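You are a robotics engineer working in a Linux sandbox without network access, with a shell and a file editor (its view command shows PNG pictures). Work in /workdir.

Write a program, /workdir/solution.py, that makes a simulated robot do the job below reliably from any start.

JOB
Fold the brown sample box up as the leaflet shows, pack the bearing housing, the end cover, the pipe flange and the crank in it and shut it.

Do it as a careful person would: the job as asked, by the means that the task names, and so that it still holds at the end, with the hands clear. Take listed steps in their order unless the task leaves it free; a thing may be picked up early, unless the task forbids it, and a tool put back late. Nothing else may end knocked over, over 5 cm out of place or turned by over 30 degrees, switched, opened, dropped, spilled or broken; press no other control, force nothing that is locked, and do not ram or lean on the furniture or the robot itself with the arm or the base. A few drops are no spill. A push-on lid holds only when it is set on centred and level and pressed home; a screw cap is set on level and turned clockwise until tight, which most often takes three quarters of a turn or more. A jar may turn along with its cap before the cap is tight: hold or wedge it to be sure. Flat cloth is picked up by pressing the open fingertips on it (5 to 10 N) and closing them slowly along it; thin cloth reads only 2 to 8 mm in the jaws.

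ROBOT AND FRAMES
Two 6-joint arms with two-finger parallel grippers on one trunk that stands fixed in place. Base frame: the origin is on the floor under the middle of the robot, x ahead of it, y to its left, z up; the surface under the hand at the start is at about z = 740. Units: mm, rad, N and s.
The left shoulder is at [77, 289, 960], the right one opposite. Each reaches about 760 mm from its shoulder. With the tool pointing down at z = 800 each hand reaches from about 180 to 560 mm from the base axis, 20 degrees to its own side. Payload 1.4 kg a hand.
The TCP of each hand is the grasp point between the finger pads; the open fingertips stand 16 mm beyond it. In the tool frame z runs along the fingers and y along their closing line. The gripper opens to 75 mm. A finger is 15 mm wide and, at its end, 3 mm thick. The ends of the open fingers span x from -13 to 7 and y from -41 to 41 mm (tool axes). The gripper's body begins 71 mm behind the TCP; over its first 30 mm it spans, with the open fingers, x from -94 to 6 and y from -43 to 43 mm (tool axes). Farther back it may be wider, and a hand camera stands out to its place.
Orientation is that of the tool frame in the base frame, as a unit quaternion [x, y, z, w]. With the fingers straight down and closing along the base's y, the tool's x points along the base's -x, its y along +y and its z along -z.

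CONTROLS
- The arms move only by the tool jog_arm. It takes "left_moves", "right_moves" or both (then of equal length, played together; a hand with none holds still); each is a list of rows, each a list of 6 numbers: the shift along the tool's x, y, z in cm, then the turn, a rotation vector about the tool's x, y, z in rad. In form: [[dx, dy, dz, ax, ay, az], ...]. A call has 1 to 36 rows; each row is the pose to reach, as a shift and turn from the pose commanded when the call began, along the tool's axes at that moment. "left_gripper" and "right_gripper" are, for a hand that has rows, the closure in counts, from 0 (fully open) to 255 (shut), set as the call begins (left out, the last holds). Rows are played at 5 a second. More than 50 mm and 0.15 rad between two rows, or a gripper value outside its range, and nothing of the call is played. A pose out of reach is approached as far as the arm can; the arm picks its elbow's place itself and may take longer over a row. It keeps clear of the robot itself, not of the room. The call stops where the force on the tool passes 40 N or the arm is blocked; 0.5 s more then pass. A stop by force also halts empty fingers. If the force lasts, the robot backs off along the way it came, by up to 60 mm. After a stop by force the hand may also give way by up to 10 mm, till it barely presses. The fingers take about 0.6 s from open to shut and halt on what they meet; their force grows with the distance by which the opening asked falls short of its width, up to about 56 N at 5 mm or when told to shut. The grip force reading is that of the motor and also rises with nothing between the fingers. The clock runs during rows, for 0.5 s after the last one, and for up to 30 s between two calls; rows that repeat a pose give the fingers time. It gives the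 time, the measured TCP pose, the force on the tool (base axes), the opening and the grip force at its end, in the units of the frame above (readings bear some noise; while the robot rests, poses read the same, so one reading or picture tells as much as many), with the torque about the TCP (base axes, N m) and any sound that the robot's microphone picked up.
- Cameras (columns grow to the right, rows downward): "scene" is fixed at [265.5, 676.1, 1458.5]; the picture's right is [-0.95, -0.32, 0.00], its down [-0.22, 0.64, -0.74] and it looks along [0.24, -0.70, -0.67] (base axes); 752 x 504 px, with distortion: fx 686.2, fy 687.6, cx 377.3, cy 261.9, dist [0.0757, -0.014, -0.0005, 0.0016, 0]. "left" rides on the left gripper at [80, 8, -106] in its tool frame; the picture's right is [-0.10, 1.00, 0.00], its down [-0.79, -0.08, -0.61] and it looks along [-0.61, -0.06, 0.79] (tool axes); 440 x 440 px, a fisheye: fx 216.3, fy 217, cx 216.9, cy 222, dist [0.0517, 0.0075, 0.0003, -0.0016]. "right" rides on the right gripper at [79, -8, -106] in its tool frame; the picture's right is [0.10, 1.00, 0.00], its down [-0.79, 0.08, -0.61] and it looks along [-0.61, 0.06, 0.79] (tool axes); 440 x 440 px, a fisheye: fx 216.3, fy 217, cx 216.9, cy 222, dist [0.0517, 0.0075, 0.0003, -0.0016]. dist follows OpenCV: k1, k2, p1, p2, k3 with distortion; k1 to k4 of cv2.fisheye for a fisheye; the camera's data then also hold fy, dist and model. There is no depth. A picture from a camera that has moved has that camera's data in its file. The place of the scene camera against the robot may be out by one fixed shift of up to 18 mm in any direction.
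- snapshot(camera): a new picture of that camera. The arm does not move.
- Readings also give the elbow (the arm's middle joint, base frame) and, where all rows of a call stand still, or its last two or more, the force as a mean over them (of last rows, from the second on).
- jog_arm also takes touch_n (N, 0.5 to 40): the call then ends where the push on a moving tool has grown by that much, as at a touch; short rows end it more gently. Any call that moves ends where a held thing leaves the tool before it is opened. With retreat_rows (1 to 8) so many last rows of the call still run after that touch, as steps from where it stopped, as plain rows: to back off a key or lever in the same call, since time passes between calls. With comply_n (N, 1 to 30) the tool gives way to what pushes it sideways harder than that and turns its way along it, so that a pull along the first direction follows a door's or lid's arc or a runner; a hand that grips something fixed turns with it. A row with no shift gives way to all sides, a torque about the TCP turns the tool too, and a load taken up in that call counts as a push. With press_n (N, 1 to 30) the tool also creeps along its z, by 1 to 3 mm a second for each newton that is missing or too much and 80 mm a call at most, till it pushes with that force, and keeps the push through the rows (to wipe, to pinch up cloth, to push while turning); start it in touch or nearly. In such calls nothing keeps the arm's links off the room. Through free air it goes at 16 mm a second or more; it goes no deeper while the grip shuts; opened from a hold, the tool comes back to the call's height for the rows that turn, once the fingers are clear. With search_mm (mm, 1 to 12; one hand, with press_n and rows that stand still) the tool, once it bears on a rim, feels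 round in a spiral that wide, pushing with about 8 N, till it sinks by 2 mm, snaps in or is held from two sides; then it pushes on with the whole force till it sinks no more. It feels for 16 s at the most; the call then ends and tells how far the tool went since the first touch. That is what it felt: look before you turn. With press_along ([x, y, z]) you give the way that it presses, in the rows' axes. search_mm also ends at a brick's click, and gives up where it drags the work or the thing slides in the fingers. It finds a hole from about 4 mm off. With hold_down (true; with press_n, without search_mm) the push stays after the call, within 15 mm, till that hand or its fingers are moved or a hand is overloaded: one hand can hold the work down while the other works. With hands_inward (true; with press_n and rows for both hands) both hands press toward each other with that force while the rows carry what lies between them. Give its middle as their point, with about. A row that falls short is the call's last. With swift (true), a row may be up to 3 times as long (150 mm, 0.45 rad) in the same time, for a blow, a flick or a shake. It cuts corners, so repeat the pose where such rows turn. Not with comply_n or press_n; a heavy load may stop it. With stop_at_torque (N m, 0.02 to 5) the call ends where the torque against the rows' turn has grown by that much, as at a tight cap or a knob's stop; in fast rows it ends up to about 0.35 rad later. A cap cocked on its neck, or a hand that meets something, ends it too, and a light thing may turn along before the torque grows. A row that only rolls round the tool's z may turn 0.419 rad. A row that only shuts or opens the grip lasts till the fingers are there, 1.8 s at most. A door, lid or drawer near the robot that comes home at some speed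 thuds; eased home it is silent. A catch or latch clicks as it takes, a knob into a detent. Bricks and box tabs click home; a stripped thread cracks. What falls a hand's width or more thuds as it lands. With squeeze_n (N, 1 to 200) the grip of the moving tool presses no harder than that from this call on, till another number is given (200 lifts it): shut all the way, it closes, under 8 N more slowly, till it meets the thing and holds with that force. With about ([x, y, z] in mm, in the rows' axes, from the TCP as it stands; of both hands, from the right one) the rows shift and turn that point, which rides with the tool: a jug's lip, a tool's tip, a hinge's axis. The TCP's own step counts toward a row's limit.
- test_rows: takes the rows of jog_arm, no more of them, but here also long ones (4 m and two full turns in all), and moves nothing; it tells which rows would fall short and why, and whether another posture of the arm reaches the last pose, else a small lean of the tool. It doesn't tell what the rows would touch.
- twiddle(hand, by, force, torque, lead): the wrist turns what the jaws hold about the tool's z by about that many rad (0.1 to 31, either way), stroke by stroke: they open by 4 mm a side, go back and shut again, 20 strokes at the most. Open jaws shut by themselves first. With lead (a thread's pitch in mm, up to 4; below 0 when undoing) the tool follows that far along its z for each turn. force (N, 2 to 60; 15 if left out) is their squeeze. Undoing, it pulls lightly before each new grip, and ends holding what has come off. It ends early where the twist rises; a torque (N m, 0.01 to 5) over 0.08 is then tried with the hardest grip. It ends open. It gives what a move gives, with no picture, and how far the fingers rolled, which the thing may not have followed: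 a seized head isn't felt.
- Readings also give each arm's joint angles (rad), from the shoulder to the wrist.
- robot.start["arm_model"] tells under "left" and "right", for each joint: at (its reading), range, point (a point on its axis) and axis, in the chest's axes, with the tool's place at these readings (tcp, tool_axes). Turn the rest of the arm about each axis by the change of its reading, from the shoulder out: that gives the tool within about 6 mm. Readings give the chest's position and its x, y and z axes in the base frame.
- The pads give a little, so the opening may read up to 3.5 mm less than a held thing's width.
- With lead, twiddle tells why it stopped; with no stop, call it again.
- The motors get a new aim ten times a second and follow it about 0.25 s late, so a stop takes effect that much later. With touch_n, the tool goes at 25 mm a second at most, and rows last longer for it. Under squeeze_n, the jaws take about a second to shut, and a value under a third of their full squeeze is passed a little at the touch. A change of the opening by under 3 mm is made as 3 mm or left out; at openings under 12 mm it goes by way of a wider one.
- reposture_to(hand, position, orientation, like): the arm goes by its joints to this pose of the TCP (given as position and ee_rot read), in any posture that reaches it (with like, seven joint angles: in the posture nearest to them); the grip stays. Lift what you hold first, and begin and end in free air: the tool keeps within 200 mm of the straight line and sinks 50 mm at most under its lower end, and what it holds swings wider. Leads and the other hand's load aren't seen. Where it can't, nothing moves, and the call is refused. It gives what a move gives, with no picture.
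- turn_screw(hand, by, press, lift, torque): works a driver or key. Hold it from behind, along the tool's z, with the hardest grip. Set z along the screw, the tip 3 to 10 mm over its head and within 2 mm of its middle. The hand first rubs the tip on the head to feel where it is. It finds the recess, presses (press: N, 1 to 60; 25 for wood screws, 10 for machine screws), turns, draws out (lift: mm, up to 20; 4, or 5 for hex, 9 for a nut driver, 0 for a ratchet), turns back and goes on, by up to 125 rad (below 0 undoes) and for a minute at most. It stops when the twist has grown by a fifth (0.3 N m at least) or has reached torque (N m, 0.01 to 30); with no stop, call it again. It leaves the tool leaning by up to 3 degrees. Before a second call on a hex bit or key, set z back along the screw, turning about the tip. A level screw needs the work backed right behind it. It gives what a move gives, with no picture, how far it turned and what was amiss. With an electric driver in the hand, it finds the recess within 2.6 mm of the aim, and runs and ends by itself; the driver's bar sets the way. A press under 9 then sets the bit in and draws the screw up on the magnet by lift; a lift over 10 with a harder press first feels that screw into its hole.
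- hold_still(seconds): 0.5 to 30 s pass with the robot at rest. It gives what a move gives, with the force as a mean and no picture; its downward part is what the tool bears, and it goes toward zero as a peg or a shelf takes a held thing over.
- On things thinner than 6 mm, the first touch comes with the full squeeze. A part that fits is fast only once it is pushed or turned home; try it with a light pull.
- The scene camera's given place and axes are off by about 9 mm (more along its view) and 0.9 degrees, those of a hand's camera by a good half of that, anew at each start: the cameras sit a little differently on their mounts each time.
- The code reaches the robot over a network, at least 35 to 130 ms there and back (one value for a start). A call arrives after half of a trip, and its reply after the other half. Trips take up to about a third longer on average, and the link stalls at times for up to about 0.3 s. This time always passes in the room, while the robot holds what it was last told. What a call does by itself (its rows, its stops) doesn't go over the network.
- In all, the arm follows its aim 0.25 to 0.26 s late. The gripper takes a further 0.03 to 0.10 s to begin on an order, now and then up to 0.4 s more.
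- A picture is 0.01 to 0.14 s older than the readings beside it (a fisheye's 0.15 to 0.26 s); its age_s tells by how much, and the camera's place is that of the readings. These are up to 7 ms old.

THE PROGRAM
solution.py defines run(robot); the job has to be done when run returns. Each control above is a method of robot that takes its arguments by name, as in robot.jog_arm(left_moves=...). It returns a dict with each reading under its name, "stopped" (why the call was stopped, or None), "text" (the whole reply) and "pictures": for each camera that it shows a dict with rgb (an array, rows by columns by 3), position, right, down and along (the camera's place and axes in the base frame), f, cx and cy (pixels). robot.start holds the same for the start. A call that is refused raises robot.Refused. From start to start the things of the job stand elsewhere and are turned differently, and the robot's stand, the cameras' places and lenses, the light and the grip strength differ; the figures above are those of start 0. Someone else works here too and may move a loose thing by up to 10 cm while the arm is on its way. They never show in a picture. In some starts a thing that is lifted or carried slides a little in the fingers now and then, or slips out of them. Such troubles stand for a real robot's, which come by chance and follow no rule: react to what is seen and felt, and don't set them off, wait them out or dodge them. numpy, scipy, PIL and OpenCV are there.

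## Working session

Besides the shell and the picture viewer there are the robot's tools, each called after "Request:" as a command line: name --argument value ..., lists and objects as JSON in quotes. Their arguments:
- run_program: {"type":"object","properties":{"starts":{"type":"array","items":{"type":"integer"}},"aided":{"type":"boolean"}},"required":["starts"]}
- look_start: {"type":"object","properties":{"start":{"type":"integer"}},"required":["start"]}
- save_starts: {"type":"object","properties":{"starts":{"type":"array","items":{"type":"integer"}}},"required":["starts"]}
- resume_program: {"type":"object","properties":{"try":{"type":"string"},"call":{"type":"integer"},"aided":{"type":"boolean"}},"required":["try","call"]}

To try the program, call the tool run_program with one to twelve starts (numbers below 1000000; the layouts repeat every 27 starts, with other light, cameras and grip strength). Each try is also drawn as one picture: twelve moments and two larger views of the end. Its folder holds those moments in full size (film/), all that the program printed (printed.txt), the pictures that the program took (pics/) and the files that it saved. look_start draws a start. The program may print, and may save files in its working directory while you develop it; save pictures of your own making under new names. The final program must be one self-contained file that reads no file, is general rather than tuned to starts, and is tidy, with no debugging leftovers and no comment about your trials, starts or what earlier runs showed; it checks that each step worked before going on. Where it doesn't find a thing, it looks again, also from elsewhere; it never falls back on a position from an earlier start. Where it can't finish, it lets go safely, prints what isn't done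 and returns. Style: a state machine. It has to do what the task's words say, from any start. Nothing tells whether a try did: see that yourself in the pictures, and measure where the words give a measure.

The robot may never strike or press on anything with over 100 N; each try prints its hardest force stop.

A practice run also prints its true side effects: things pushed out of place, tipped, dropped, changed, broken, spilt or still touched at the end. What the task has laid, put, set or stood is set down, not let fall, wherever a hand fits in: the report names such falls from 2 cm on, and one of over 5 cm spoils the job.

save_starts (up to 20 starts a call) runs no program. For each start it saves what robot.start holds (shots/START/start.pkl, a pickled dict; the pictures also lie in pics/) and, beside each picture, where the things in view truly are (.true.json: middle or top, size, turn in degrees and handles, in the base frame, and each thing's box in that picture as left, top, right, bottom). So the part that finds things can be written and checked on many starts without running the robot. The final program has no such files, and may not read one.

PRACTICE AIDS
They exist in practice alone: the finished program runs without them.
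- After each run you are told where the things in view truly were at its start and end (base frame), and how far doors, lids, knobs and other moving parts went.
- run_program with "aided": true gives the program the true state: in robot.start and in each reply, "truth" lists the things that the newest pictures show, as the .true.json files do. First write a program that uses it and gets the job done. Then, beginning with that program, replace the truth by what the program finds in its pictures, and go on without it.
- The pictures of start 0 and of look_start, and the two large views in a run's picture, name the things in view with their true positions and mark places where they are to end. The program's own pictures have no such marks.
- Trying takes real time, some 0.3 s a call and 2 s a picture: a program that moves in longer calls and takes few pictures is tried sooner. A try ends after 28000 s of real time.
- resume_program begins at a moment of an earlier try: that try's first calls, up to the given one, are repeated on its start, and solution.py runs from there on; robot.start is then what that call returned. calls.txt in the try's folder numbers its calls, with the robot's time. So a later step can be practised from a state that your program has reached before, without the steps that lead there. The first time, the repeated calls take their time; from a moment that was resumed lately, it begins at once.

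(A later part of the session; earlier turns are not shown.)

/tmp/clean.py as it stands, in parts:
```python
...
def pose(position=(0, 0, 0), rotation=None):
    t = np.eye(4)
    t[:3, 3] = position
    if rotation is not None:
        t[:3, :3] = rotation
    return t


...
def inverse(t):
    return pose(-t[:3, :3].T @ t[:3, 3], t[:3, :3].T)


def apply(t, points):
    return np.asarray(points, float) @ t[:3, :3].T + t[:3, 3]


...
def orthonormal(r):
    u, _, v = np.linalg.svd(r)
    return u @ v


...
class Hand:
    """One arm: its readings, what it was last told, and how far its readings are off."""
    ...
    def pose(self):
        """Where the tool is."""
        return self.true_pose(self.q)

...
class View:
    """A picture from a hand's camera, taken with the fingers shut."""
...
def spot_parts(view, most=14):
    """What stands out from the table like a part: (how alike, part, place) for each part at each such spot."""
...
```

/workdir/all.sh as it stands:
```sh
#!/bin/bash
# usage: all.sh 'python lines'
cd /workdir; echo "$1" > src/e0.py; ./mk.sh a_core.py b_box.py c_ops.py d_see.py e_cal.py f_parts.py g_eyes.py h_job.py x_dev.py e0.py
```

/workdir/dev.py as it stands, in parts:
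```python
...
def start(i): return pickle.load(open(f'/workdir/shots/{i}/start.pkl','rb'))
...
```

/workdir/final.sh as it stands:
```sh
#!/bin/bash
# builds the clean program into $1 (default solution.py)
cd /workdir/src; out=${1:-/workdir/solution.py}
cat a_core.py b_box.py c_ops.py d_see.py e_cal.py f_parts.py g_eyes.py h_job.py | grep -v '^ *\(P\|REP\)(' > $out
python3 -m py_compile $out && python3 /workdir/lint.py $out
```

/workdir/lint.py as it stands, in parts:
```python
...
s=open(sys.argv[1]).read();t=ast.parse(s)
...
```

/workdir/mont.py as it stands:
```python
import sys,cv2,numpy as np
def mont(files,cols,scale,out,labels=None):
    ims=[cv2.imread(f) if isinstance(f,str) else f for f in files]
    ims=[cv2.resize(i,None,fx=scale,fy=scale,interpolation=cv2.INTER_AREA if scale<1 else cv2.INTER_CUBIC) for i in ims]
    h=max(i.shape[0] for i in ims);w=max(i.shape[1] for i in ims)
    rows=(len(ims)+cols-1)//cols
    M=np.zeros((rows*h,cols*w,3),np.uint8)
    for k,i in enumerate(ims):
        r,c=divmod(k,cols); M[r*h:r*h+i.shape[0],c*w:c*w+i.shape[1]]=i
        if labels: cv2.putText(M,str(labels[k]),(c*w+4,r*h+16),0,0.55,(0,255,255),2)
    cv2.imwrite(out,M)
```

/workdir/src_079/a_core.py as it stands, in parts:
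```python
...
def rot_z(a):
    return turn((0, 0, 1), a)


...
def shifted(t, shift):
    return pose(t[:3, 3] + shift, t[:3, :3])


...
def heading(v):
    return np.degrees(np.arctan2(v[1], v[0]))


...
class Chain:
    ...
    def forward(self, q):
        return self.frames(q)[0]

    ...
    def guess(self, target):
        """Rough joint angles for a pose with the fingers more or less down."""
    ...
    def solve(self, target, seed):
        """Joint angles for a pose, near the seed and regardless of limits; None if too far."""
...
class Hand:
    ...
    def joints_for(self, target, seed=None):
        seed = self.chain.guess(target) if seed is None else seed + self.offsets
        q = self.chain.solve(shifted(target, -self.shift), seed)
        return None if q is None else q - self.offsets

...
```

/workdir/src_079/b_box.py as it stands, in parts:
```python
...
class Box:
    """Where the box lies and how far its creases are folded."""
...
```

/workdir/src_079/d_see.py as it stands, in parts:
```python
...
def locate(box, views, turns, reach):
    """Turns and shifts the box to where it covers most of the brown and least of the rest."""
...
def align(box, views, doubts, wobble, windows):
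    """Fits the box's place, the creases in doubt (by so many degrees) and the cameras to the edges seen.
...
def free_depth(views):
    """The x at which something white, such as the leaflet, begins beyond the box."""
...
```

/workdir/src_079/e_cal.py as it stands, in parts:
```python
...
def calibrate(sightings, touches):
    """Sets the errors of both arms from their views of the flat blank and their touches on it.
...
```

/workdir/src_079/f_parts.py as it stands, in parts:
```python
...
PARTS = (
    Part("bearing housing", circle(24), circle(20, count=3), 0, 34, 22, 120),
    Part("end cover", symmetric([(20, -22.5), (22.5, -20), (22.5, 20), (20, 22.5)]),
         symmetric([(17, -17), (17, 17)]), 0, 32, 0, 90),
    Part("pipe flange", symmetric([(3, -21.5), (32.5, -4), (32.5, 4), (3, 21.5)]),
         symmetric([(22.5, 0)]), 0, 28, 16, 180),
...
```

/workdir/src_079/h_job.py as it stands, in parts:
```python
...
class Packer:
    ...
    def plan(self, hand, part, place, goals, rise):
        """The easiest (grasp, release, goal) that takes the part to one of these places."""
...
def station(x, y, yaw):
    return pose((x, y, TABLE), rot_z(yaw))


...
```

View /workdir/v/m.png

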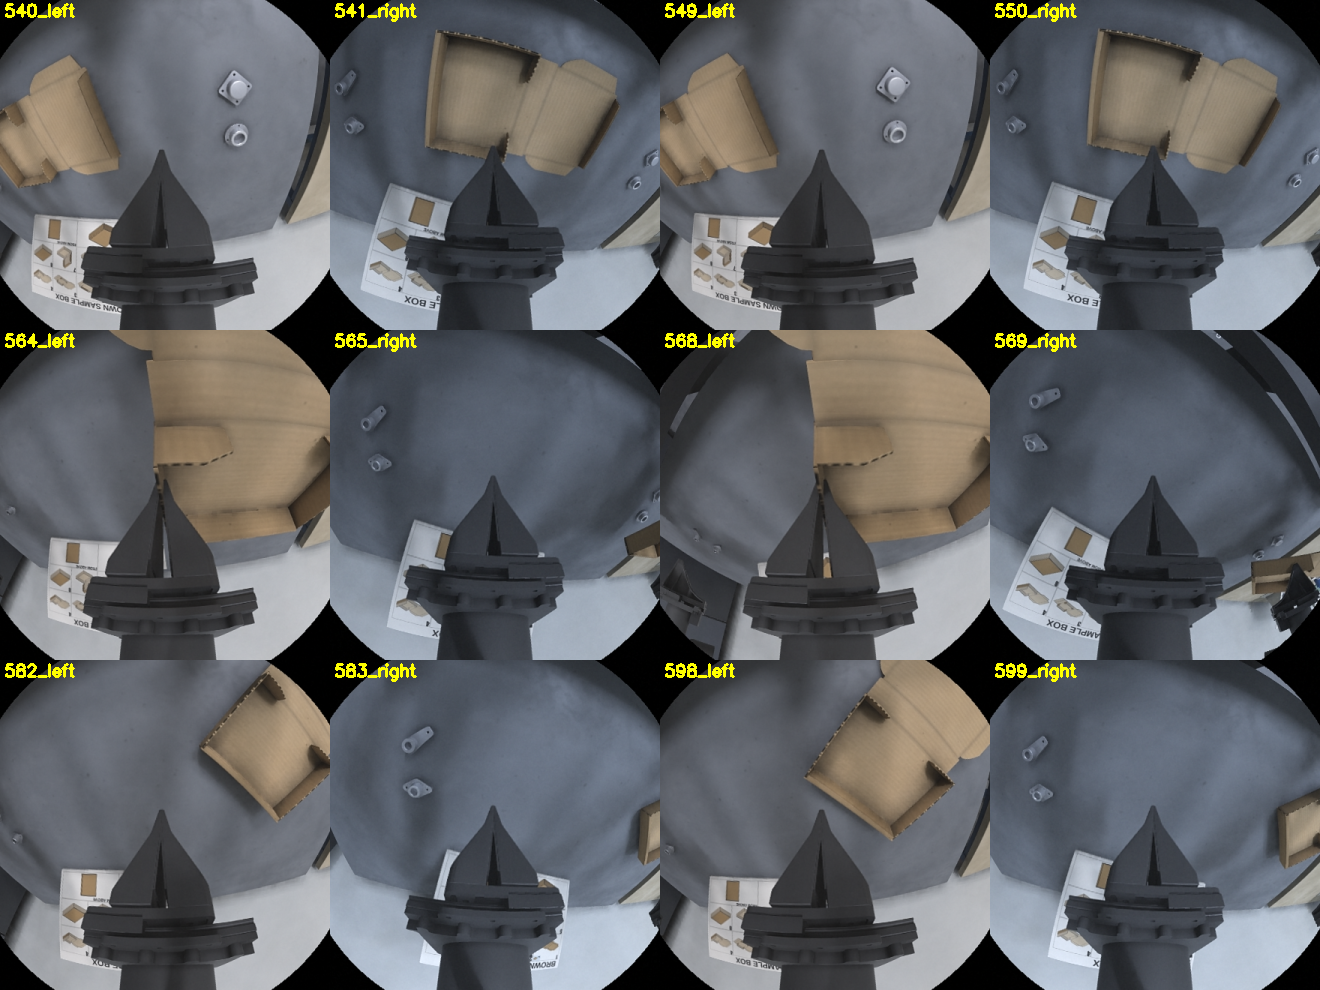

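View /workdir/v/m1.png

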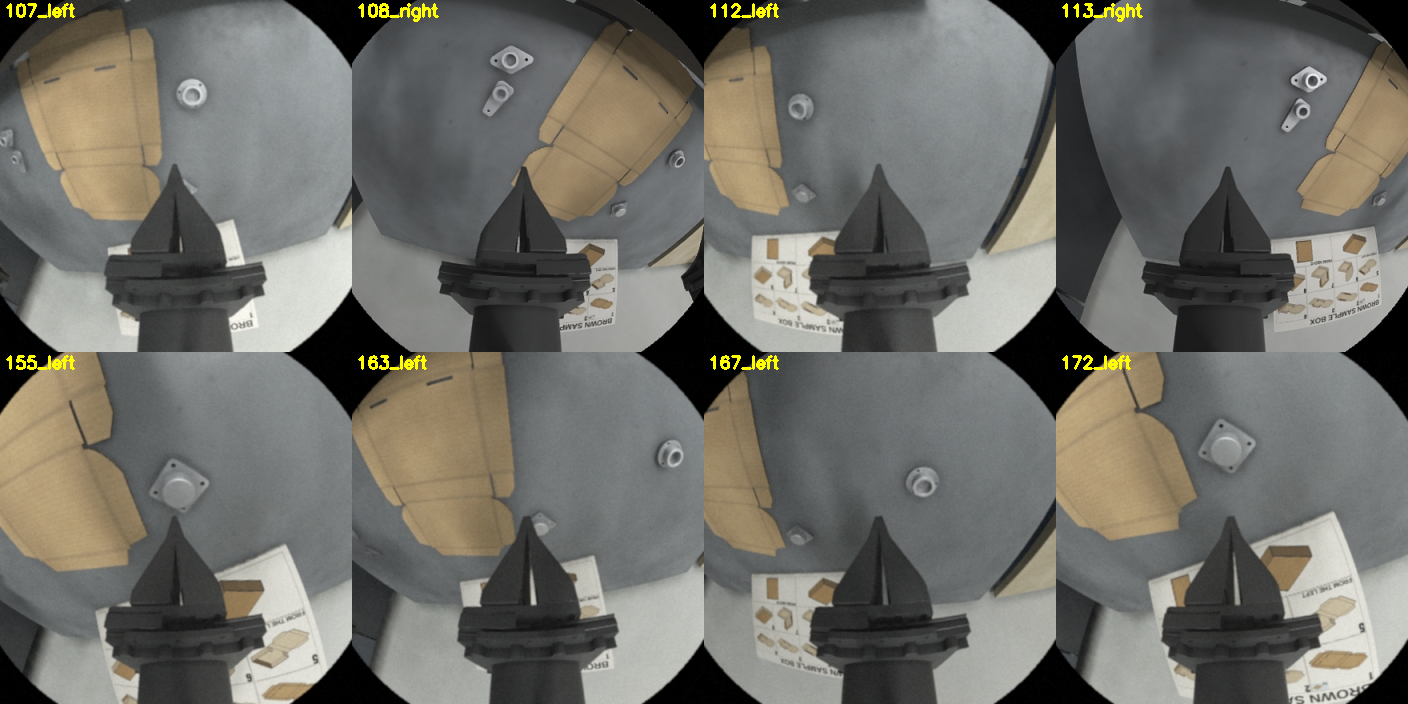

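```bash
cd /workdir; cat t_parts2.py | head -40; cat > t_rep.py <<'E'
"""views from the pics of a clean run (uncalibrated)"""
import json,cv2,numpy as np,importlib.util,sys,pickle,glob
def load(path='/tmp/clean.py'):
    sp=importlib.util.spec_from_file_location('S',path);S=importlib.util.module_from_spec(sp);sp.loader.exec_module(S);return S
def seats(S):
    st=pickle.load(open(sorted(glob.glob('/workdir/shots/0/start.pkl'))[0],'rb'));out={}
    for n in S.SIDES:
        h=S.Hand(n,st);out[n]=S.View(st['pictures'][n],h).seat
    return out,st
def view(S,run,name,seat):
    j=json.load(open(f'/workdir/runs/{run}/pics/{name}.json'));j['rgb']=cv2.imread(f'/workdir/runs/{run}/pics/{name}.png')[...,::-1]
    cam=S.pose(j['position'],S.orthonormal(np.transpose([j['right'],j['down'],j['along']])))
    class H: q=travel=backlash=np.zeros(6);mount=np.eye(4);reading=cam@S.inverse(seat[name.split('_')[1]]);true_pose=lambda s,q:s.reading
    return S.View(j,H())
if __name__=='__main__':
    S=load();seat,st=seats(S);np.set_printoptions(precision=0,suppress=True)
    for n in sys.argv[2:]:
        v=view(S,sys.argv[1],n,seat);f=S.spot_parts(v)
        print(n,'tip',S.apply(v.hand.reading,S.TIP),[(round(a,2),p.name[:5],tuple(int(x) for x in pl[:2,3])) for a,p,pl in sorted(f,key=lambda e:-e[0])[:9]])
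E
./final.sh /tmp/clean.py; python3 t_rep.py 079_start226 107_left 108_right 112_left 155_left 163_left 164_right 167_left 168_right 172_left 184_left 189_left 193_left 206_left 211_left 215_left
```

```text
from dev import *
from mont import mont
ns=load('a_core.py','b_box.py','d_see.py','f_parts.py');globals().update({k:v for k,v in ns.items() if not k.startswith('__')})
D=pickle.load(open('v/pviews.pkl','rb'));S={p.name:[] for p in PARTS}
steps=np.arange(-PATCH-8,PATCH+9)*GRAIN
for i,d,T in D:
    v=View.__new__(View);v.__dict__.update(d);eye=v.camera[:3,3];light,bare=bare_light(v)
    for p in PARTS:
        if p.name not in T: continue
        c=np.array(T[p.name]['centre']);ob=np.linalg.norm(c[:2]-eye[:2])/(eye[2]-740)
        if ob>1.15 or sample(v.valid,v.project(np.c_[circle(36,c[:2]),[750]*20])).min()<0.9: continue
        spot=vec(*c[:2],745);grid=spot+np.dstack([*np.meshgrid(steps,steps),np.zeros((len(steps),)*2)])
        S[p.name].append((sample(light,v.project(grid)),(spot-eye)[:2]/(eye[2]-763),T[p.name]['yaw']+30*(p.period==120),i))
def like(p,yaw,slant,x):
    pl,bo,dia,bore,sc,s_edge,s_plate,s_side,s_bore,halo,blur,hp=x
    image,r=np.zeros((4*PATCH+2,)*2,np.float32),rot_z(yaw)[:2,:2]
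    def paint(points,heights,shade):
        points=np.vstack([points@r.T+slant*(z-PLATE) for z in heights]);cv2.fillConvexPoly(image,cv2.convexHull(np.int32((points/GRAIN+PATCH+0.25)*16)),shade,shift=3)
    paint(p.outline*sc,(0,pl),s_edge);paint(p.outline*sc,(pl,),s_plate)
    for h in p.holes: paint(circle(2.2,h),(pl,),halo)
    paint(circle(dia/2,p.boss[:2]),(pl,bo),s_side);paint(circle(dia/2-.3,p.boss[:2]),(bo,),1.0)
    if p.bore: paint(circle(bore/2,p.boss[:2]),(bo,),s_bore)
    im=cv2.resize(image,None,fx=.5,fy=.5,interpolation=cv2.INTER_AREA);return cv2.GaussianBlur(im,(0,0),blur)-cv2.GaussianBlur(im,(0,0),hp)
ims=[]
for p in PARTS:
    def ev(x,pr=False):
        o=[]
        for im,sl,yaw,i in S[p.name]:
            _,a,_,c=cv2.minMaxLoc(cv2.matchTemplate(detail(im,.5),like(p,yaw,sl,x),cv2.TM_CCOEFF_NORMED));e=(np.array(c)-8)*GRAIN;o.append((a,e@unit(sl),np.linalg.norm(sl),*e,i))
        return np.array(o) if pr else np.mean([k[0] for k in o])
    x=np.array([5,23,p.diameter,p.bore,1,-.1,.75,.3,.15,-.3,.9,8]);st=np.array([1,1,1,1,.03,.15,.1,.1,.15,.3,.15,0]);b=ev(x);b0=b
    for it in range(5):
        for k in range(11):
            for s in (1,-1):
                y=x.copy();y[k]+=s*st[k];e=ev(y)
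                if e>b+3e-4: x,b=y,e;break
    o=ev(x,True);print(p.name,len(o),round(b0,3),round(b,3),x,'radial slope',np.polyfit(o[:,2],o[:,1],1),'err',o[:,3:5].std(0))
    for im,sl,yaw,i in S[p.name][:5]: ims+=[cv2.cvtColor(np.uint8(np.clip(128+a/np.abs(a).max()*127,0,255)),cv2.COLOR_GRAY2BGR) for a in (detail(im,.5)[8:-8,8:-8],like(p,yaw,sl,x))]
mont(ims,10,2,'v/m.png')
undefined set()
unused globals [] []
1924 lines
107_left tip [346. 157. 913.] [(0.85, 'beari', (332, 181)), (0.57, 'pipe ', (332, 183)), (0.57, 'end c', (332, 181)), (0.37, 'crank', (341, 187)), (0.36, 'crank', (222, 145)), (0.36, 'crank', (222, 211)), (0.35, 'pipe ', (229, 142)), (0.34, 'end c', (265, 292)), (0.34, 'pipe ', (266, 290))]
108_right tip [ 346. -164.  912.] [(0.82, 'pipe ', (283, -200)), (0.71, 'crank', (349, -207)), (0.51, 'end c', (283, -200)), (0.49, 'crank', (278, -186)), (0.46, 'beari', (281, -199)), (0.42, 'crank', (227, -127)), (0.41, 'end c', (236, -120)), (0.39, 'crank', (475, -412)), (0.39, 'crank', (350, -393))]
112_left tip [354. 336. 910.] [(0.84, 'beari', (343, 199)), (0.62, 'end c', (556, 127)), (0.56, 'pipe ', (342, 199)), (0.54, 'end c', (343, 197)), (0.53, 'beari', (555, 129)), (0.49, 'pipe ', (557, 131)), (0.41, 'crank', (349, 190)), (0.41, 'crank', (564, 121)), (0.37, 'crank', (231, 263))]
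155_left tip [571. 109. 834.] [(0.46, 'end c', (476, 154)), (0.42, 'crank', (596, 112)), (0.4, 'end c', (595, 100)), (0.38, 'pipe ', (596, 103)), (0.38, 'crank', (491, 149)), (0.33, 'pipe ', (474, 153)), (0.29, 'beari', (478, 156)), (0.28, 'beari', (595, 100)), (0.23, 'crank', (525, 46))]
163_left tip [378. 147. 876.] [(0.78, 'beari', (410, 359)), (0.7, 'beari', (409, 358)), (0.58, 'pipe ', (408, 357)), (0.5, 'crank', (417, 364)), (0.5, 'pipe ', (409, 357)), (0.49, 'crank', (418, 365)), (0.44, 'end c', (410, 359)), (0.4, 'end c', (409, 358)), (0.39, 'crank', (292, 235))]
164_right tip [ 346. -164.  907.] [(0.75, 'crank', (515, -375)), (0.69, 'pipe ', (417, -373)), (0.49, 'crank', (422, -384)), (0.48, 'pipe ', (505, -386)), (0.41, 'crank', (229, -127)), (0.4, 'end c', (238, -124)), (0.4, 'beari', (412, -375)), (0.4, 'end c', (417, -373)), (0.39, 'crank', (457, -222))]
167_left tip [383. 329. 864.] [(0.75, 'beari', (430, 384)), (0.43, 'end c', (431, 384)), (0.42, 'pipe ', (436, 389)), (0.35, 'crank', (438, 384)), (0.27, 'end c', (291, 428)), (0.25, 'end c', (500, 230)), (0.25, 'crank', (435, 232)), (0.25, 'crank', (522, 199)), (0.25, 'end c', (426, 222))]
168_right tip [ 350. -343.  908.] [(0.81, 'pipe ', (423, -397)), (0.65, 'crank', (530, -413)), (0.58, 'pipe ', (517, -407)), (0.53, 'crank', (438, -397)), (0.5, 'end c', (423, -397)), (0.44, 'beari', (423, -396)), (0.41, 'end c', (241, -272)), (0.4, 'crank', (499, -553)), (0.4, 'crank', (225, -497))]
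172_left tip [559. 119. 822.] [(0.66, 'end c', (530, 125)), (0.57, 'crank', (711, 235)), (0.53, 'crank', (712, 144)), (0.5, 'beari', (530, 125)), (0.46, 'end c', (704, 221)), (0.46, 'pipe ', (531, 125)), (0.42, 'end c', (445, 165)), (0.41, 'pipe ', (701, 225)), (0.41, 'crank', (429, 168))]
184_left tip [357. 153. 921.] [(0.72, 'beari', (388, 358)), (0.67, 'beari', (388, 358)), (0.62, 'pipe ', (387, 357)), (0.6, 'pipe ', (386, 356)), (0.57, 'crank', (395, 366)), (0.55, 'crank', (396, 366)), (0.49, 'crank', (645, 205)), (0.48, 'pipe ', (494, 131)), (0.48, 'beari', (496, 130))]
189_left tip [360. 335. 909.] [(0.8, 'beari', (434, 384)), (0.61, 'end c', (559, 126)), (0.54, 'beari', (559, 127)), (0.48, 'end c', (434, 383)), (0.47, 'pipe ', (560, 131)), (0.42, 'crank', (568, 122)), (0.41, 'pipe ', (439, 388)), (0.37, 'crank', (234, 427)), (0.35, 'crank', (442, 383))]
193_left tip [533. 128. 849.] [(0.7, 'end c', (532, 124)), (0.55, 'crank', (711, 233)), (0.51, 'beari', (532, 125)), (0.5, 'crank', (711, 152)), (0.47, 'pipe ', (533, 124)), (0.45, 'end c', (704, 220)), (0.44, 'pipe ', (721, 141)), (0.41, 'pipe ', (703, 221)), (0.39, 'end c', (722, 147))]
206_left tip [347. 157. 912.] [(0.81, 'beari', (415, 357)), (0.76, 'beari', (414, 358)), (0.59, 'pipe ', (412, 356)), (0.58, 'pipe ', (412, 356)), (0.52, 'crank', (423, 364)), (0.5, 'crank', (422, 363)), (0.49, 'end c', (415, 357)), (0.47, 'end c', (415, 358)), (0.36, 'end c', (265, 294))]
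211_left tip [354. 338. 911.] [(0.84, 'beari', (431, 383)), (0.63, 'end c', (556, 127)), (0.54, 'end c', (432, 383)), (0.53, 'beari', (556, 129)), (0.48, 'pipe ', (430, 383)), (0.46, 'pipe ', (557, 131)), (0.42, 'crank', (565, 121)), (0.38, 'crank', (230, 262)), (0.36, 'crank', (441, 381))]
215_left tip [573. 111. 827.] [(0.44, 'end c', (480, 155)), (0.4, 'end c', (601, 96)), (0.39, 'crank', (604, 109)), (0.39, 'crank', (492, 152)), (0.37, 'pipe ', (604, 101)), (0.34, 'pipe ', (478, 156)), (0.31, 'crank', (665, 26)), (0.29, 'beari', (480, 158)), (0.27, 'pipe ', (660, 32))]
```

```bash
cd /workdir; awk '$2>190' runs/079_start226/calls.txt | awk '{printf "%s:%s:%s ", $1,$2,substr($4,1,4)}'; python3 - <<'E'
from mont import mont
mont(['runs/079_start226/film/09_221s.png','runs/079_start226/film/10_261s.png'],2,0.9,'v/m.png')
E
./all.sh "MODE.update(stop=lambda j:j.state=='lay_out')"
```

```text
121:190.1:jog_ 122:193.3:jog_ 123:194.7:jog_ 124:195.6:jog_ 125:197.2:jog_ 126:200.4:jog_ 127:201.7:hold 128:201.8:snap 129:203.7:jog_ 130:204.7:jog_ 131:206.0:jog_ 132:206.9:jog_ 133:209.9:jog_ 134:211.3:hold 135:211.3:snap 136:211.4:snap 137:214.6:jog_ 138:216.0:hold 139:216.0:snap 140:216.1:snap 141:220.7:jog_ 142:222.1:hold 143:222.1:snap 144:225.9:jog_ 145:227.2:jog_ 146:231.0:jog_ 147:231.9:jog_ 148:233.9:jog_ 149:234.7:jog_ 150:235.4:jog_ 151:237.1:jog_ 152:240.4:jog_ 153:241.8:hold 154:241.8:snap 155:241.9:snap 156:245.2:jog_ 157:246.5:hold 158:246.6:snap 159:246.6:snap 160:251.0:jog_ 161:252.4:hold 162:252.4:snap 163:256.2:jog_ 164:257.6:jog_ 165:261.4:jog_ 166:262.4:jog_ 167:263.7:jog_ 168:264.5:jog_ 169:265.4:jog_ 170:266.2:repo 171:267.0:repo 172:269.3:jog_ 173:270.6:hold 174:270.7:snap 175:270.7:snap 176:274.1:jog_ 177:275.5:hold 178:275.5:snap 179:275.6:snap 180:280.7:jog_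 181:282.0:hold 182:282.1:snap 183:283.9:jog_ 184:285.1:jog_ 185:285.9:jog_ 186:286.9:jog_ 187:288.1:jog_ 188:288.8:jog_ 189:289.9:jog_ 190:291.0:jog_ 191:291.8:jog_ 192:293.0:jog_ 193:296.5:jog_ 
```

View /workdir/v/m.png

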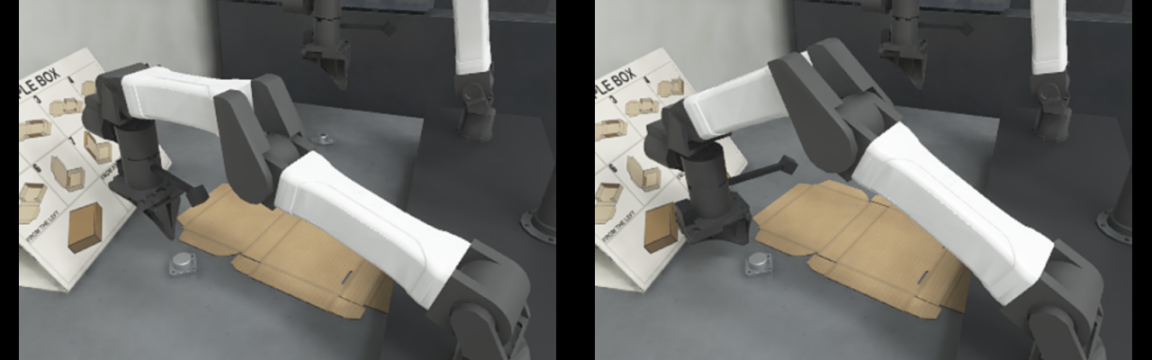

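Request:
run_program --starts '[226]' --aided true

```text
start 226: the program ran to its end; ended at 306 s after 199 calls; force stops 0; side effects: none; picture: runs/080_start226/film.png
truly, at the start (base frame, mm): brown sample box middle [296.0, 13.0, 741.0], turned -103.0 degrees; bearing housing middle [321.0, 202.0, 751.0], turned 97.0 degrees; brown sample box inside top [297.0, 12.0, 743.0], turned -103.0 degrees; end cover middle [512.0, 142.0, 751.0], turned -148.0 degrees; pipe flange middle [265.0, -215.0, 752.0], turned 106.0 degrees; crank middle [358.0, -235.0, 751.0], turned -43.0 degrees; brown sample box left side middle [321.0, 126.0, 741.0], turned to 0.0 degrees (shut 90.0, open 0.0); brown sample box right back ear middle [363.0, -121.0, 741.0], turned to 0.0 degrees (shut 90.0, open 0.0); brown sample box left back ear middle [414.0, 105.0, 741.0], turned to 0.0 degrees (shut 90.0, open 0.0); brown sample box right lid wing middle [457.0, -133.0, 741.0], turned to 0.0 degrees (shut 90.0, open 0.0); brown sample box left front ear middle [226.0, 147.0, 741.0], turned to 0.0 degrees (shut 90.0, open 0.0); brown sample box right side middle [270.0, -101.0, 741.0], turned to 0.0 degrees (shut 90.0, open 0.0); brown sample box back wall middle [389.0, -8.0, 741.0], turned to -0.0 degrees (shut 90.0, open 0.0); brown sample box front wall middle [202.0, 34.0, 741.0], turned to -0.0 degrees (shut 90.0, open 0.0); brown sample box wall top middle [179.0, 39.0, 741.0], turned to -0.0 degrees (shut 90.0, open 0.0); brown sample box lid middle [478.0, -28.0, 741.0], turned to 0.0 degrees (shut 90.0, open 0.0)
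truly, at the end (base frame, mm): brown sample box middle [296.0, 13.0, 742.0], turned -103.0 degrees; brown sample box inside top [297.0, 12.0, 743.0], turned -103.0 degrees; end cover middle [500.0, 384.0, 751.0], turned -88.0 degrees; pipe flange middle [399.0, -388.0, 752.0], turned 175.0 degrees; crank middle [498.0, -390.0, 751.0], turned 42.0 degrees; brown sample box right lid wing middle [457.0, -133.0, 742.0], turned to 0.1 degrees (shut 90.0, open 0.0); brown sample box left back ear middle [414.0, 105.0, 742.0], turned to 0.0 degrees (shut 90.0, open 0.0); brown sample box right back ear middle [363.0, -121.0, 742.0], turned to 0.0 degrees (shut 90.0, open 0.0); brown sample box left lid wing middle [504.0, 75.0, 742.0], turned to 0.0 degrees (shut 90.0, open 0.0); brown sample box left side middle [321.0, 126.0, 742.0], turned to 0.0 degrees (shut 90.0, open 0.0); brown sample box left front ear middle [226.0, 147.0, 742.0], turned to -0.0 degrees (shut 90.0, open 0.0); brown sample box lid flap middle [563.0, -47.0, 742.0], turned to -0.0 degrees (shut 90.0, open 0.0); brown sample box right side middle [270.0, -101.0, 742.0], turned to 0.0 degrees (shut 90.0, open 0.0); brown sample box lid middle [478.0, -28.0, 742.0], turned to 0.1 degrees (shut 90.0, open 0.0); brown sample box back wall middle [389.0, -8.0, 742.0], turned to -0.0 degrees (shut 90.0, open 0.0); leaflet middle [779.0, 54.0, 873.0], turned -82.0 degrees
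truly, parts that move: brown sample box left side turns from 90 (shut) to 0 (open) degrees: 0 at the start, 0 to 0 on the way, 0 at the end; brown sample box right back ear turns from 90 (shut) to 0 (open) degrees: 0 at the start, 0 to 0 on the way, 0 at the end; brown sample box left back ear turns from 90 (shut) to 0 (open) degrees: 0 at the start, 0 to 0 on the way, 0 at the end; brown sample box right lid wing turns from 90 (shut) to 0 (open) degrees: 0 at the start, 0 to 0.1 on the way, 0.1 at the end; brown sample box left front ear turns from 90 (shut) to 0 (open) degrees: 0 at the start, 0 to 0 on the way, -0 at the end; brown sample box right side turns from 90 (shut) to 0 (open) degrees: 0 at the start, 0 to 0 on the way, 0 at the end; brown sample box back wall turns from 90 (shut) to 0 (open) degrees: -0 at the start, -0 to -0 on the way, -0 at the end; brown sample box front wall turns from 90 (shut) to 0 (open) degrees: -0 at the start, -0 to -0 on the way, -0 at the end
survey: the views of the blank disagree
clear: stopped in row 3 (right hand): the held thing left the tool; the commanded pose is now the measured one
```

```bash
cd /workdir; cut -c1-190 runs/080_start226/dbg.txt; cat dev.py | head -40
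```

```text
0 t=0 survey #1
    rough (301,12,-102.0) 
   cal 15 4.585385925380849
  TROUBLE survey the views of the blank disagree 
64 t=90 survey #2
    rough (282,16,-103.6) 
   cal 17 2.174393010004887
    cal (278,15,-102.4)  limit 660.0
    true (296,13,-102.7) 
   touch [ 0.5  0.4 -3. ] [-0.1  0.1 -5.6]
   touch [ 0.6 -0.5 -3. ] [-0.2 -0.1 -5.5]
   after [array([372. ,  66.9, 742. ]), array([371.5, -77.9, 741.9])]
130 t=190 clear #1
    part pipe flange far [ 250.2 -215.2] close (array([ 246. , -215.5]), 105) true ([265.0, -215.0, 752.0], 106.0)
   grasp pipe flange 25.1
   STOP 141 stopped in row 3 (right hand): the held thing left the tool; the commanded pose is now the measured one
  TROUBLE clear stopped in row 3 (right hand): the held thing left the tool; the commanded pose is now the measured one 
147 t=216 clear #2
    part pipe flange far [ 241.8 -222.2] close (array([ 242., -218.]), 120) true ([261.0, -219.0, 752.0], 115.0)
   grasp pipe flange 25.1
166 t=247 clear #3
    part bearing housing far [298.2 205.5] close (array([300.5, 206.8]), 15) true ([321.0, 202.0, 751.0], 97.0)
   grasp bearing housing 30.4
177 t=266 clear #4
    part crank far [ 340.8 -231.2] close (array([ 341.2, -233.8]), -45) true ([358.0, -235.0, 751.0], -43.0)
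   grasp crank 25.1
188 t=286 clear #5
    part end cover far [488.5 146.2] close (array([497.5, 145.2]), 30) true ([512.0, 142.0, 751.0], -148.0)
   grasp end cover 31.0
199 t=306 clear #6
halted
END lay_out [2, 6, 1, 0, 0, 0, 0, 0, 0, 0, 0, 0] calls 199 clock 306.0 real 216
import sys,glob,pickle,json,os
sys.path.insert(0,'/workdir')
import numpy as np,cv2
np.set_printoptions(precision=2,suppress=True,linewidth=220)
def load(*names):
    ns={}
    exec(compile(''.join(open('/workdir/src/'+n).read() for n in names),'joined','exec'),ns)
    return ns
def loadpic(f):
    p=json.load(open(f.replace('.png','.json')));p['rgb']=cv2.imread(f)[...,::-1].copy();return p
def start(i): return pickle.load(open(f'/workdir/shots/{i}/start.pkl','rb'))
def rundir(n): return glob.glob(f'/workdir/runs/{n:03d}_*')[0]
def views_of(ns,d):
    """list of (View, record) from a run dir"""
    import copy
    st=start(0);out=[]
    for r in pickle.load(open(d+'/views.pkl','rb')):
        h=ns['Hand'](r['hand'],st);h.__dict__.update(r['state']);p=dict(r['pic']);p['rgb']=cv2.imdecode(p['rgb'],1)
        v=ns['View'](p,h);v.rgb=p['rgb'];out.append((v,r))
    return out
```

```bash
cd /workdir; cat >> t_rep.py <<'E'
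def cview(S,run,name,seat,hands):
    j=json.load(open(f'/workdir/runs/{run}/pics/{name}.json'));j['rgb']=cv2.imread(f'/workdir/runs/{run}/pics/{name}.png')[...,::-1]
    cam=S.pose(j['position'],S.orthonormal(np.transpose([j['right'],j['down'],j['along']])));n=name.split('_')[1];h=hands[n]
    h.reading=cam@S.inverse(seat[n]);h.q=h.chain.solve(h.reading,h.chain.guess(h.reading));return S.View(j,h)
E
cat > /tmp/t.py <<'E'
import sys;sys.path.insert(0,'/workdir')
from t_rep import *
S=load();seat,st=seats(S);np.set_printoptions(precision=1,suppress=True,linewidth=200)
hands={n:S.Hand(n,st) for n in S.SIDES};run='079_start226'
names=sorted(f.split('/')[-1][:-4] for f in glob.glob(f'/workdir/runs/{run}/pics/*.png'));print(names[:26])
box=S.Box(S.pose((301,12,740),S.rot_z(-102)));si=[]
for n in names:
    if 8<int(n[:3])<95:
        v=cview(S,run,n,seat,hands);seen,share=S.align(S.locate(box,[v],range(-12,13,4),150),[v],{},S.UNCALIBRATED,(20,14,9,6,4,3,3))
        if share>0.75: si.append((v,S.inverse(seen.place)@v.camera))
place,mis=S.calibrate(si,[]);print(len(si),place[:2,3],mis,'limit',S.free_depth([v for v,_ in si]))
for h in hands.values(): print(np.degrees(h.offsets),h.shift,h.mount[:3,3])
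for n in ('155_left','172_left','193_left','215_left'):
    v=cview(S,run,n,seat,hands);f=S.spot_parts(v);print(n,np.degrees(v.q),[(round(a,2),p.name[:5],tuple(int(x) for x in pl[:2,3])) for a,p,pl in sorted(f,key=lambda e:-e[0])[:4]])
class E: limit=660
pk=S.Packer(None,E);h=hands['left']
for xy in ((497,145),(505,145),(515,140),(525,140)):
    g,r,goal=pk.plan(h,S.PARTS[1],S.pose((*xy,740),S.rot_z(30)),[S.station(480,390,y) for y in range(0,360,45)],38)
    print(xy,g[:3,3],g[:3,2],S.heading(g[:,0]),np.degrees(h.joints_for(g)),np.degrees(h.joints_for(S.shifted(g,(0,0,30)))),S.apply(g,S.BODY)[:,0])
print(np.degrees(h.chain.low),np.degrees(h.chain.high))
E
python3 /tmp/t.py
```

```text
['000_left', '000_right', '000_scene', '005_left', '006_right', '010_left', '014_left', '018_left', '021_left', '025_left', '029_left', '032_left', '036_left', '040_left', '043_right', '047_right', '051_right', '055_right', '059_right', '063_right', '066_right', '070_right', '074_right', '086_left', '087_right', '091_right']
18 [279.4  15.3] 5.956027965854687 limit 672.0
[-0.1 -0.   2.1  2.3  2.4 -1.5] [ 0.3 -3.4  2.9] [ 3.2 -1.5  0.5]
[-0.  -0.3  1.3  2.9  0.2  0.6] [-0.3  3.4 -5.1] [10.6  0.  -6.6]
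155_left [19.5 69.2 25.6 69.1 87.4  0.9] [(0.44, 'end c', (456, 172)), (0.4, 'end c', (569, 118)), (0.38, 'crank', (569, 132)), (0.38, 'crank', (469, 168))]
172_left [18.8 65.7 35.1 65.5 86.9  0.9] [(0.77, 'end c', (507, 142)), (0.61, 'crank', (673, 163)), (0.55, 'crank', (666, 222)), (0.53, 'pipe ', (507, 142))]
193_left [18.8 62.  36.2 72.3 87.   1. ] [(0.8, 'end c', (506, 142)), (0.6, 'crank', (671, 172)), (0.56, 'crank', (665, 222)), (0.54, 'pipe ', (506, 142))]
215_left [19.3 69.9 25.9 68.1 87.4  0.9] [(0.44, 'crank', (576, 128)), (0.43, 'end c', (458, 173)), (0.4, 'end c', (575, 114)), (0.39, 'crank', (472, 169))]
(497, 145) [496.6 147.  768.5] [ 0.  0. -1.] 100.47424444057921 [ 23.5  59.6  62.4  53.6  87.6 -54.5] [ 23.5  57.   60.4  58.3  87.6 -54.5] [471.4 556.  453.3 537.8]
(505, 145) [504.6 147.  768.5] [ 0.  0. -1.] 100.79951155287003 [ 23.1  61.7  58.4  55.6  87.6 -54.6] [ 23.1  59.2  56.2  60.3  87.6 -54.6] [480.  564.5 461.3 545.7]
(515, 140) [514.6 142.  768.5] [ 0.  0. -1.] 100.62918682550958 [ 23.2  65.   51.8  58.9  87.6 -54.7] [ 23.2  62.7  49.3  63.7  87.6 -54.7] [489.7 574.2 471.3 555.8]
(525, 140) [524.6 142.  768.5] [ 0.  0. -1.] 101.01581295726521 [ 22.8  68.4  45.2  62.2  87.6 -54.8] [ 22.8  66.4  42.2  67.1  87.6 -54.8] [500.4 584.8 481.3 565.7]
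[-148.  -88.    2.  -88.    2. -118.] [173. 118. 175.  88. 178. 118.]
```

```bash
cd /workdir; cat > solution.py <<'E'
def run(robot):
    print(robot.start['text'][:900])
    r=robot.snapshot(camera='left');r=robot.snapshot(camera='scene')
E
```

```text
(no output)
```

Request:
resume_program --try "079_start226" --call 164 --aided true

```text
start 226: the program ran to its end; ended at 258 s after 2 calls; force stops 3, the hardest at 40 N; side effects: none; picture: runs/081_start226/film.png
truly, at the start (base frame, mm): brown sample box middle [296.0, 13.0, 741.0], turned -103.0 degrees; bearing housing middle [321.0, 202.0, 751.0], turned 97.0 degrees; brown sample box inside top [297.0, 12.0, 743.0], turned -103.0 degrees; end cover middle [512.0, 142.0, 751.0], turned -148.0 degrees; pipe flange middle [265.0, -215.0, 752.0], turned 106.0 degrees; crank middle [358.0, -235.0, 751.0], turned -43.0 degrees; brown sample box left side middle [321.0, 126.0, 741.0], turned to 0.0 degrees (shut 90.0, open 0.0); brown sample box right back ear middle [363.0, -121.0, 741.0], turned to 0.0 degrees (shut 90.0, open 0.0); brown sample box left back ear middle [414.0, 105.0, 741.0], turned to 0.0 degrees (shut 90.0, open 0.0); brown sample box right lid wing middle [457.0, -133.0, 741.0], turned to 0.0 degrees (shut 90.0, open 0.0); brown sample box left front ear middle [226.0, 147.0, 741.0], turned to 0.0 degrees (shut 90.0, open 0.0); brown sample box right side middle [270.0, -101.0, 741.0], turned to 0.0 degrees (shut 90.0, open 0.0); brown sample box back wall middle [389.0, -8.0, 741.0], turned to -0.0 degrees (shut 90.0, open 0.0); brown sample box front wall middle [202.0, 34.0, 741.0], turned to -0.0 degrees (shut 90.0, open 0.0); brown sample box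 wall top middle [179.0, 39.0, 741.0], turned to -0.0 degrees (shut 90.0, open 0.0); brown sample box lid middle [478.0, -28.0, 741.0], turned to 0.0 degrees (shut 90.0, open 0.0)
truly, at the end (base frame, mm): brown sample box middle [296.0, 13.0, 742.0], turned -103.0 degrees; bearing housing middle [409.0, 381.0, 751.0], turned 173.0 degrees; brown sample box inside top [297.0, 12.0, 743.0], turned -103.0 degrees; end cover middle [512.0, 142.0, 751.0], turned -148.0 degrees; pipe flange middle [400.0, -390.0, 752.0], turned -175.0 degrees; crank middle [497.0, -386.0, 751.0], turned 51.0 degrees; brown sample box left lid wing middle [504.0, 75.0, 742.0], turned to 0.0 degrees (shut 90.0, open 0.0); brown sample box left back ear middle [414.0, 105.0, 742.0], turned to 0.0 degrees (shut 90.0, open 0.0); brown sample box lid middle [478.0, -28.0, 742.0], turned to 0.1 degrees (shut 90.0, open 0.0); brown sample box lid flap middle [563.0, -47.0, 742.0], turned to -0.0 degrees (shut 90.0, open 0.0); brown sample box back wall middle [389.0, -8.0, 742.0], turned to -0.0 degrees (shut 90.0, open 0.0); brown sample box left side middle [321.0, 126.0, 742.0], turned to 0.0 degrees (shut 90.0, open 0.0); leaflet middle [779.0, 54.0, 873.0], turned -82.0 degrees; brown sample box right lid wing middle [457.0, -133.0, 742.0], turned to 0.1 degrees (shut 90.0, open 0.0); brown sample box right back ear middle [363.0, -121.0, 742.0], turned to 0.0 degrees (shut 90.0, open 0.0); brown sample box right side middle [270.0, -101.0, 742.0], turned to 0.0 degrees (shut 90.0, open 0.0)
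truly, parts that move: brown sample box left side turns from 90 (shut) to 0 (open) degrees: 0 at the start, 0 to 0 on the way, 0 at the end; brown sample box right back ear turns from 90 (shut) to 0 (open) degrees: 0 at the start, 0 to 0 on the way, 0 at the end; brown sample box left back ear turns from 90 (shut) to 0 (open) degrees: 0 at the start, 0 to 0 on the way, 0 at the end; brown sample box right lid wing turns from 90 (shut) to 0 (open) degrees: 0 at the start, 0 to 0.1 on the way, 0.1 at the end; brown sample box left front ear turns from 90 (shut) to 0 (open) degrees: 0 at the start, 0 to 0 on the way, -0 at the end; brown sample box right side turns from 90 (shut) to 0 (open) degrees: 0 at the start, 0 to 0 on the way, 0 at the end; brown sample box back wall turns from 90 (shut) to 0 (open) degrees: -0 at the start, -0 to -0 on the way, -0 at the end; brown sample box front wall turns from 90 (shut) to 0 (open) degrees: -0 at the start, -0 to -0 on the way, -0 at the end
clock: 257.6
left_position: [545.4, 124.6, 799.3]
left_ee_rot: [-0.474, 0.876, -0.08, 0.043]
left_contact_force: [-6.8, 1.7, 1.5]
left_moment: [-0.02, 0.0, -0.03]
left_gripper_width: 62.0
left_finger_force: 0.1
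left_joint angles: [0.248, 1.007, 0.0, 1.066, 0.897, 1.511, 1.244]
left_elbow: [296.1, 241.2, 1101.2]
right_position: [347.4, -344.4, 924.6]
right_ee_rot: [-0.003, 0.999, -0.002, 0.036]
right_contact_force: [-0.5, -0.3, -0.9]
right_moment: [-0.01, 0.0, 0.0]
right_gripper_width: 0.0
right_finger_force: 40.1
right_joint angles: [-0.136, 0.192, 0.0, 1.826, 1.054, 1.566, -0.14]
right_elbow: [130.0, -309.0, 1219.0]
left joints allow a turn about the tool's z of: [3.316, -0.698]
chest position: [-0.0, 0.1, 960.0]
chest axes: [[1.0, 0.0, 0.0], [0.0, 1.0, 0.0], [0.0, 0.0, 1.0]]
stops so far: 3, the hardest at 40 N
```

```bash
cd /workdir; ls runs/081_start226/pics; python3 - <<'E'
from mont import mont
import glob
f=sorted(glob.glob('runs/081_start226/pics/*.png'))
mont(f[-2:],2,1.0,'v/m.png',[x[-13:] for x in f[-2:]])
E
cat > /tmp/t.py <<'E'
import sys;sys.path.insert(0,'/workdir')
from t_rep import *
S=load();seat,st=seats(S);np.set_printoptions(precision=1,suppress=True,linewidth=200)
h=S.Hand('left',st);T=h.chain.forward(np.array([0.248, 1.007, 1.066, 0.897, 1.511, 1.244]));print(T[:3,3],S.apply(T,S.TIP),T[:3,2],S.heading(T[:,0]))
L=pickle.load(open('/workdir/runs/080_start226/log.pkl','rb'))
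for i in range(188,196):
    r=L[i]['r']
    if 'left_position' in r: print(i,L[i]['name'],r['left_position'],r['left_joint angles'],r['left_gripper_width'])
E
python3 /tmp/t.py
```

```text
197_left.json
197_left.png
198_scene.json
198_scene.png
[545.3 123.8 799.2] [547.7 122.2 783.5] [ 0.2 -0.1 -1. ] -123.23203544553314
188 jog_arm [494.7, 140.6, 852.6] [0.337, 0.703, 0.0, 1.374, 0.766, 1.531, 0.003] 0.0
189 hold_still [494.6, 140.4, 852.8] [0.337, 0.703, 0.0, 1.374, 0.766, 1.531, 0.003] 0.0
191 jog_arm [515.7, 136.8, 802.2] [0.405, 0.995, 0.0, 1.052, 1.005, 1.532, -0.962] 62.0
192 jog_arm [514.1, 136.2, 773.1] [0.408, 1.031, 0.0, 1.1, 0.922, 1.532, -0.962] 62.0
193 jog_arm [512.9, 136.6, 770.2] [0.408, 1.035, 0.0, 1.107, 0.918, 1.532, -0.965] 31.0
194 jog_arm [511.2, 137.1, 796.2] [0.408, 1.004, 0.0, 1.059, 1.009, 1.532, -0.965] 31.0
195 jog_arm [496.0, 389.7, 795.8] [-0.168, 0.913, 0.0, 1.232, 0.929, 1.536, -0.506] 31.0
```

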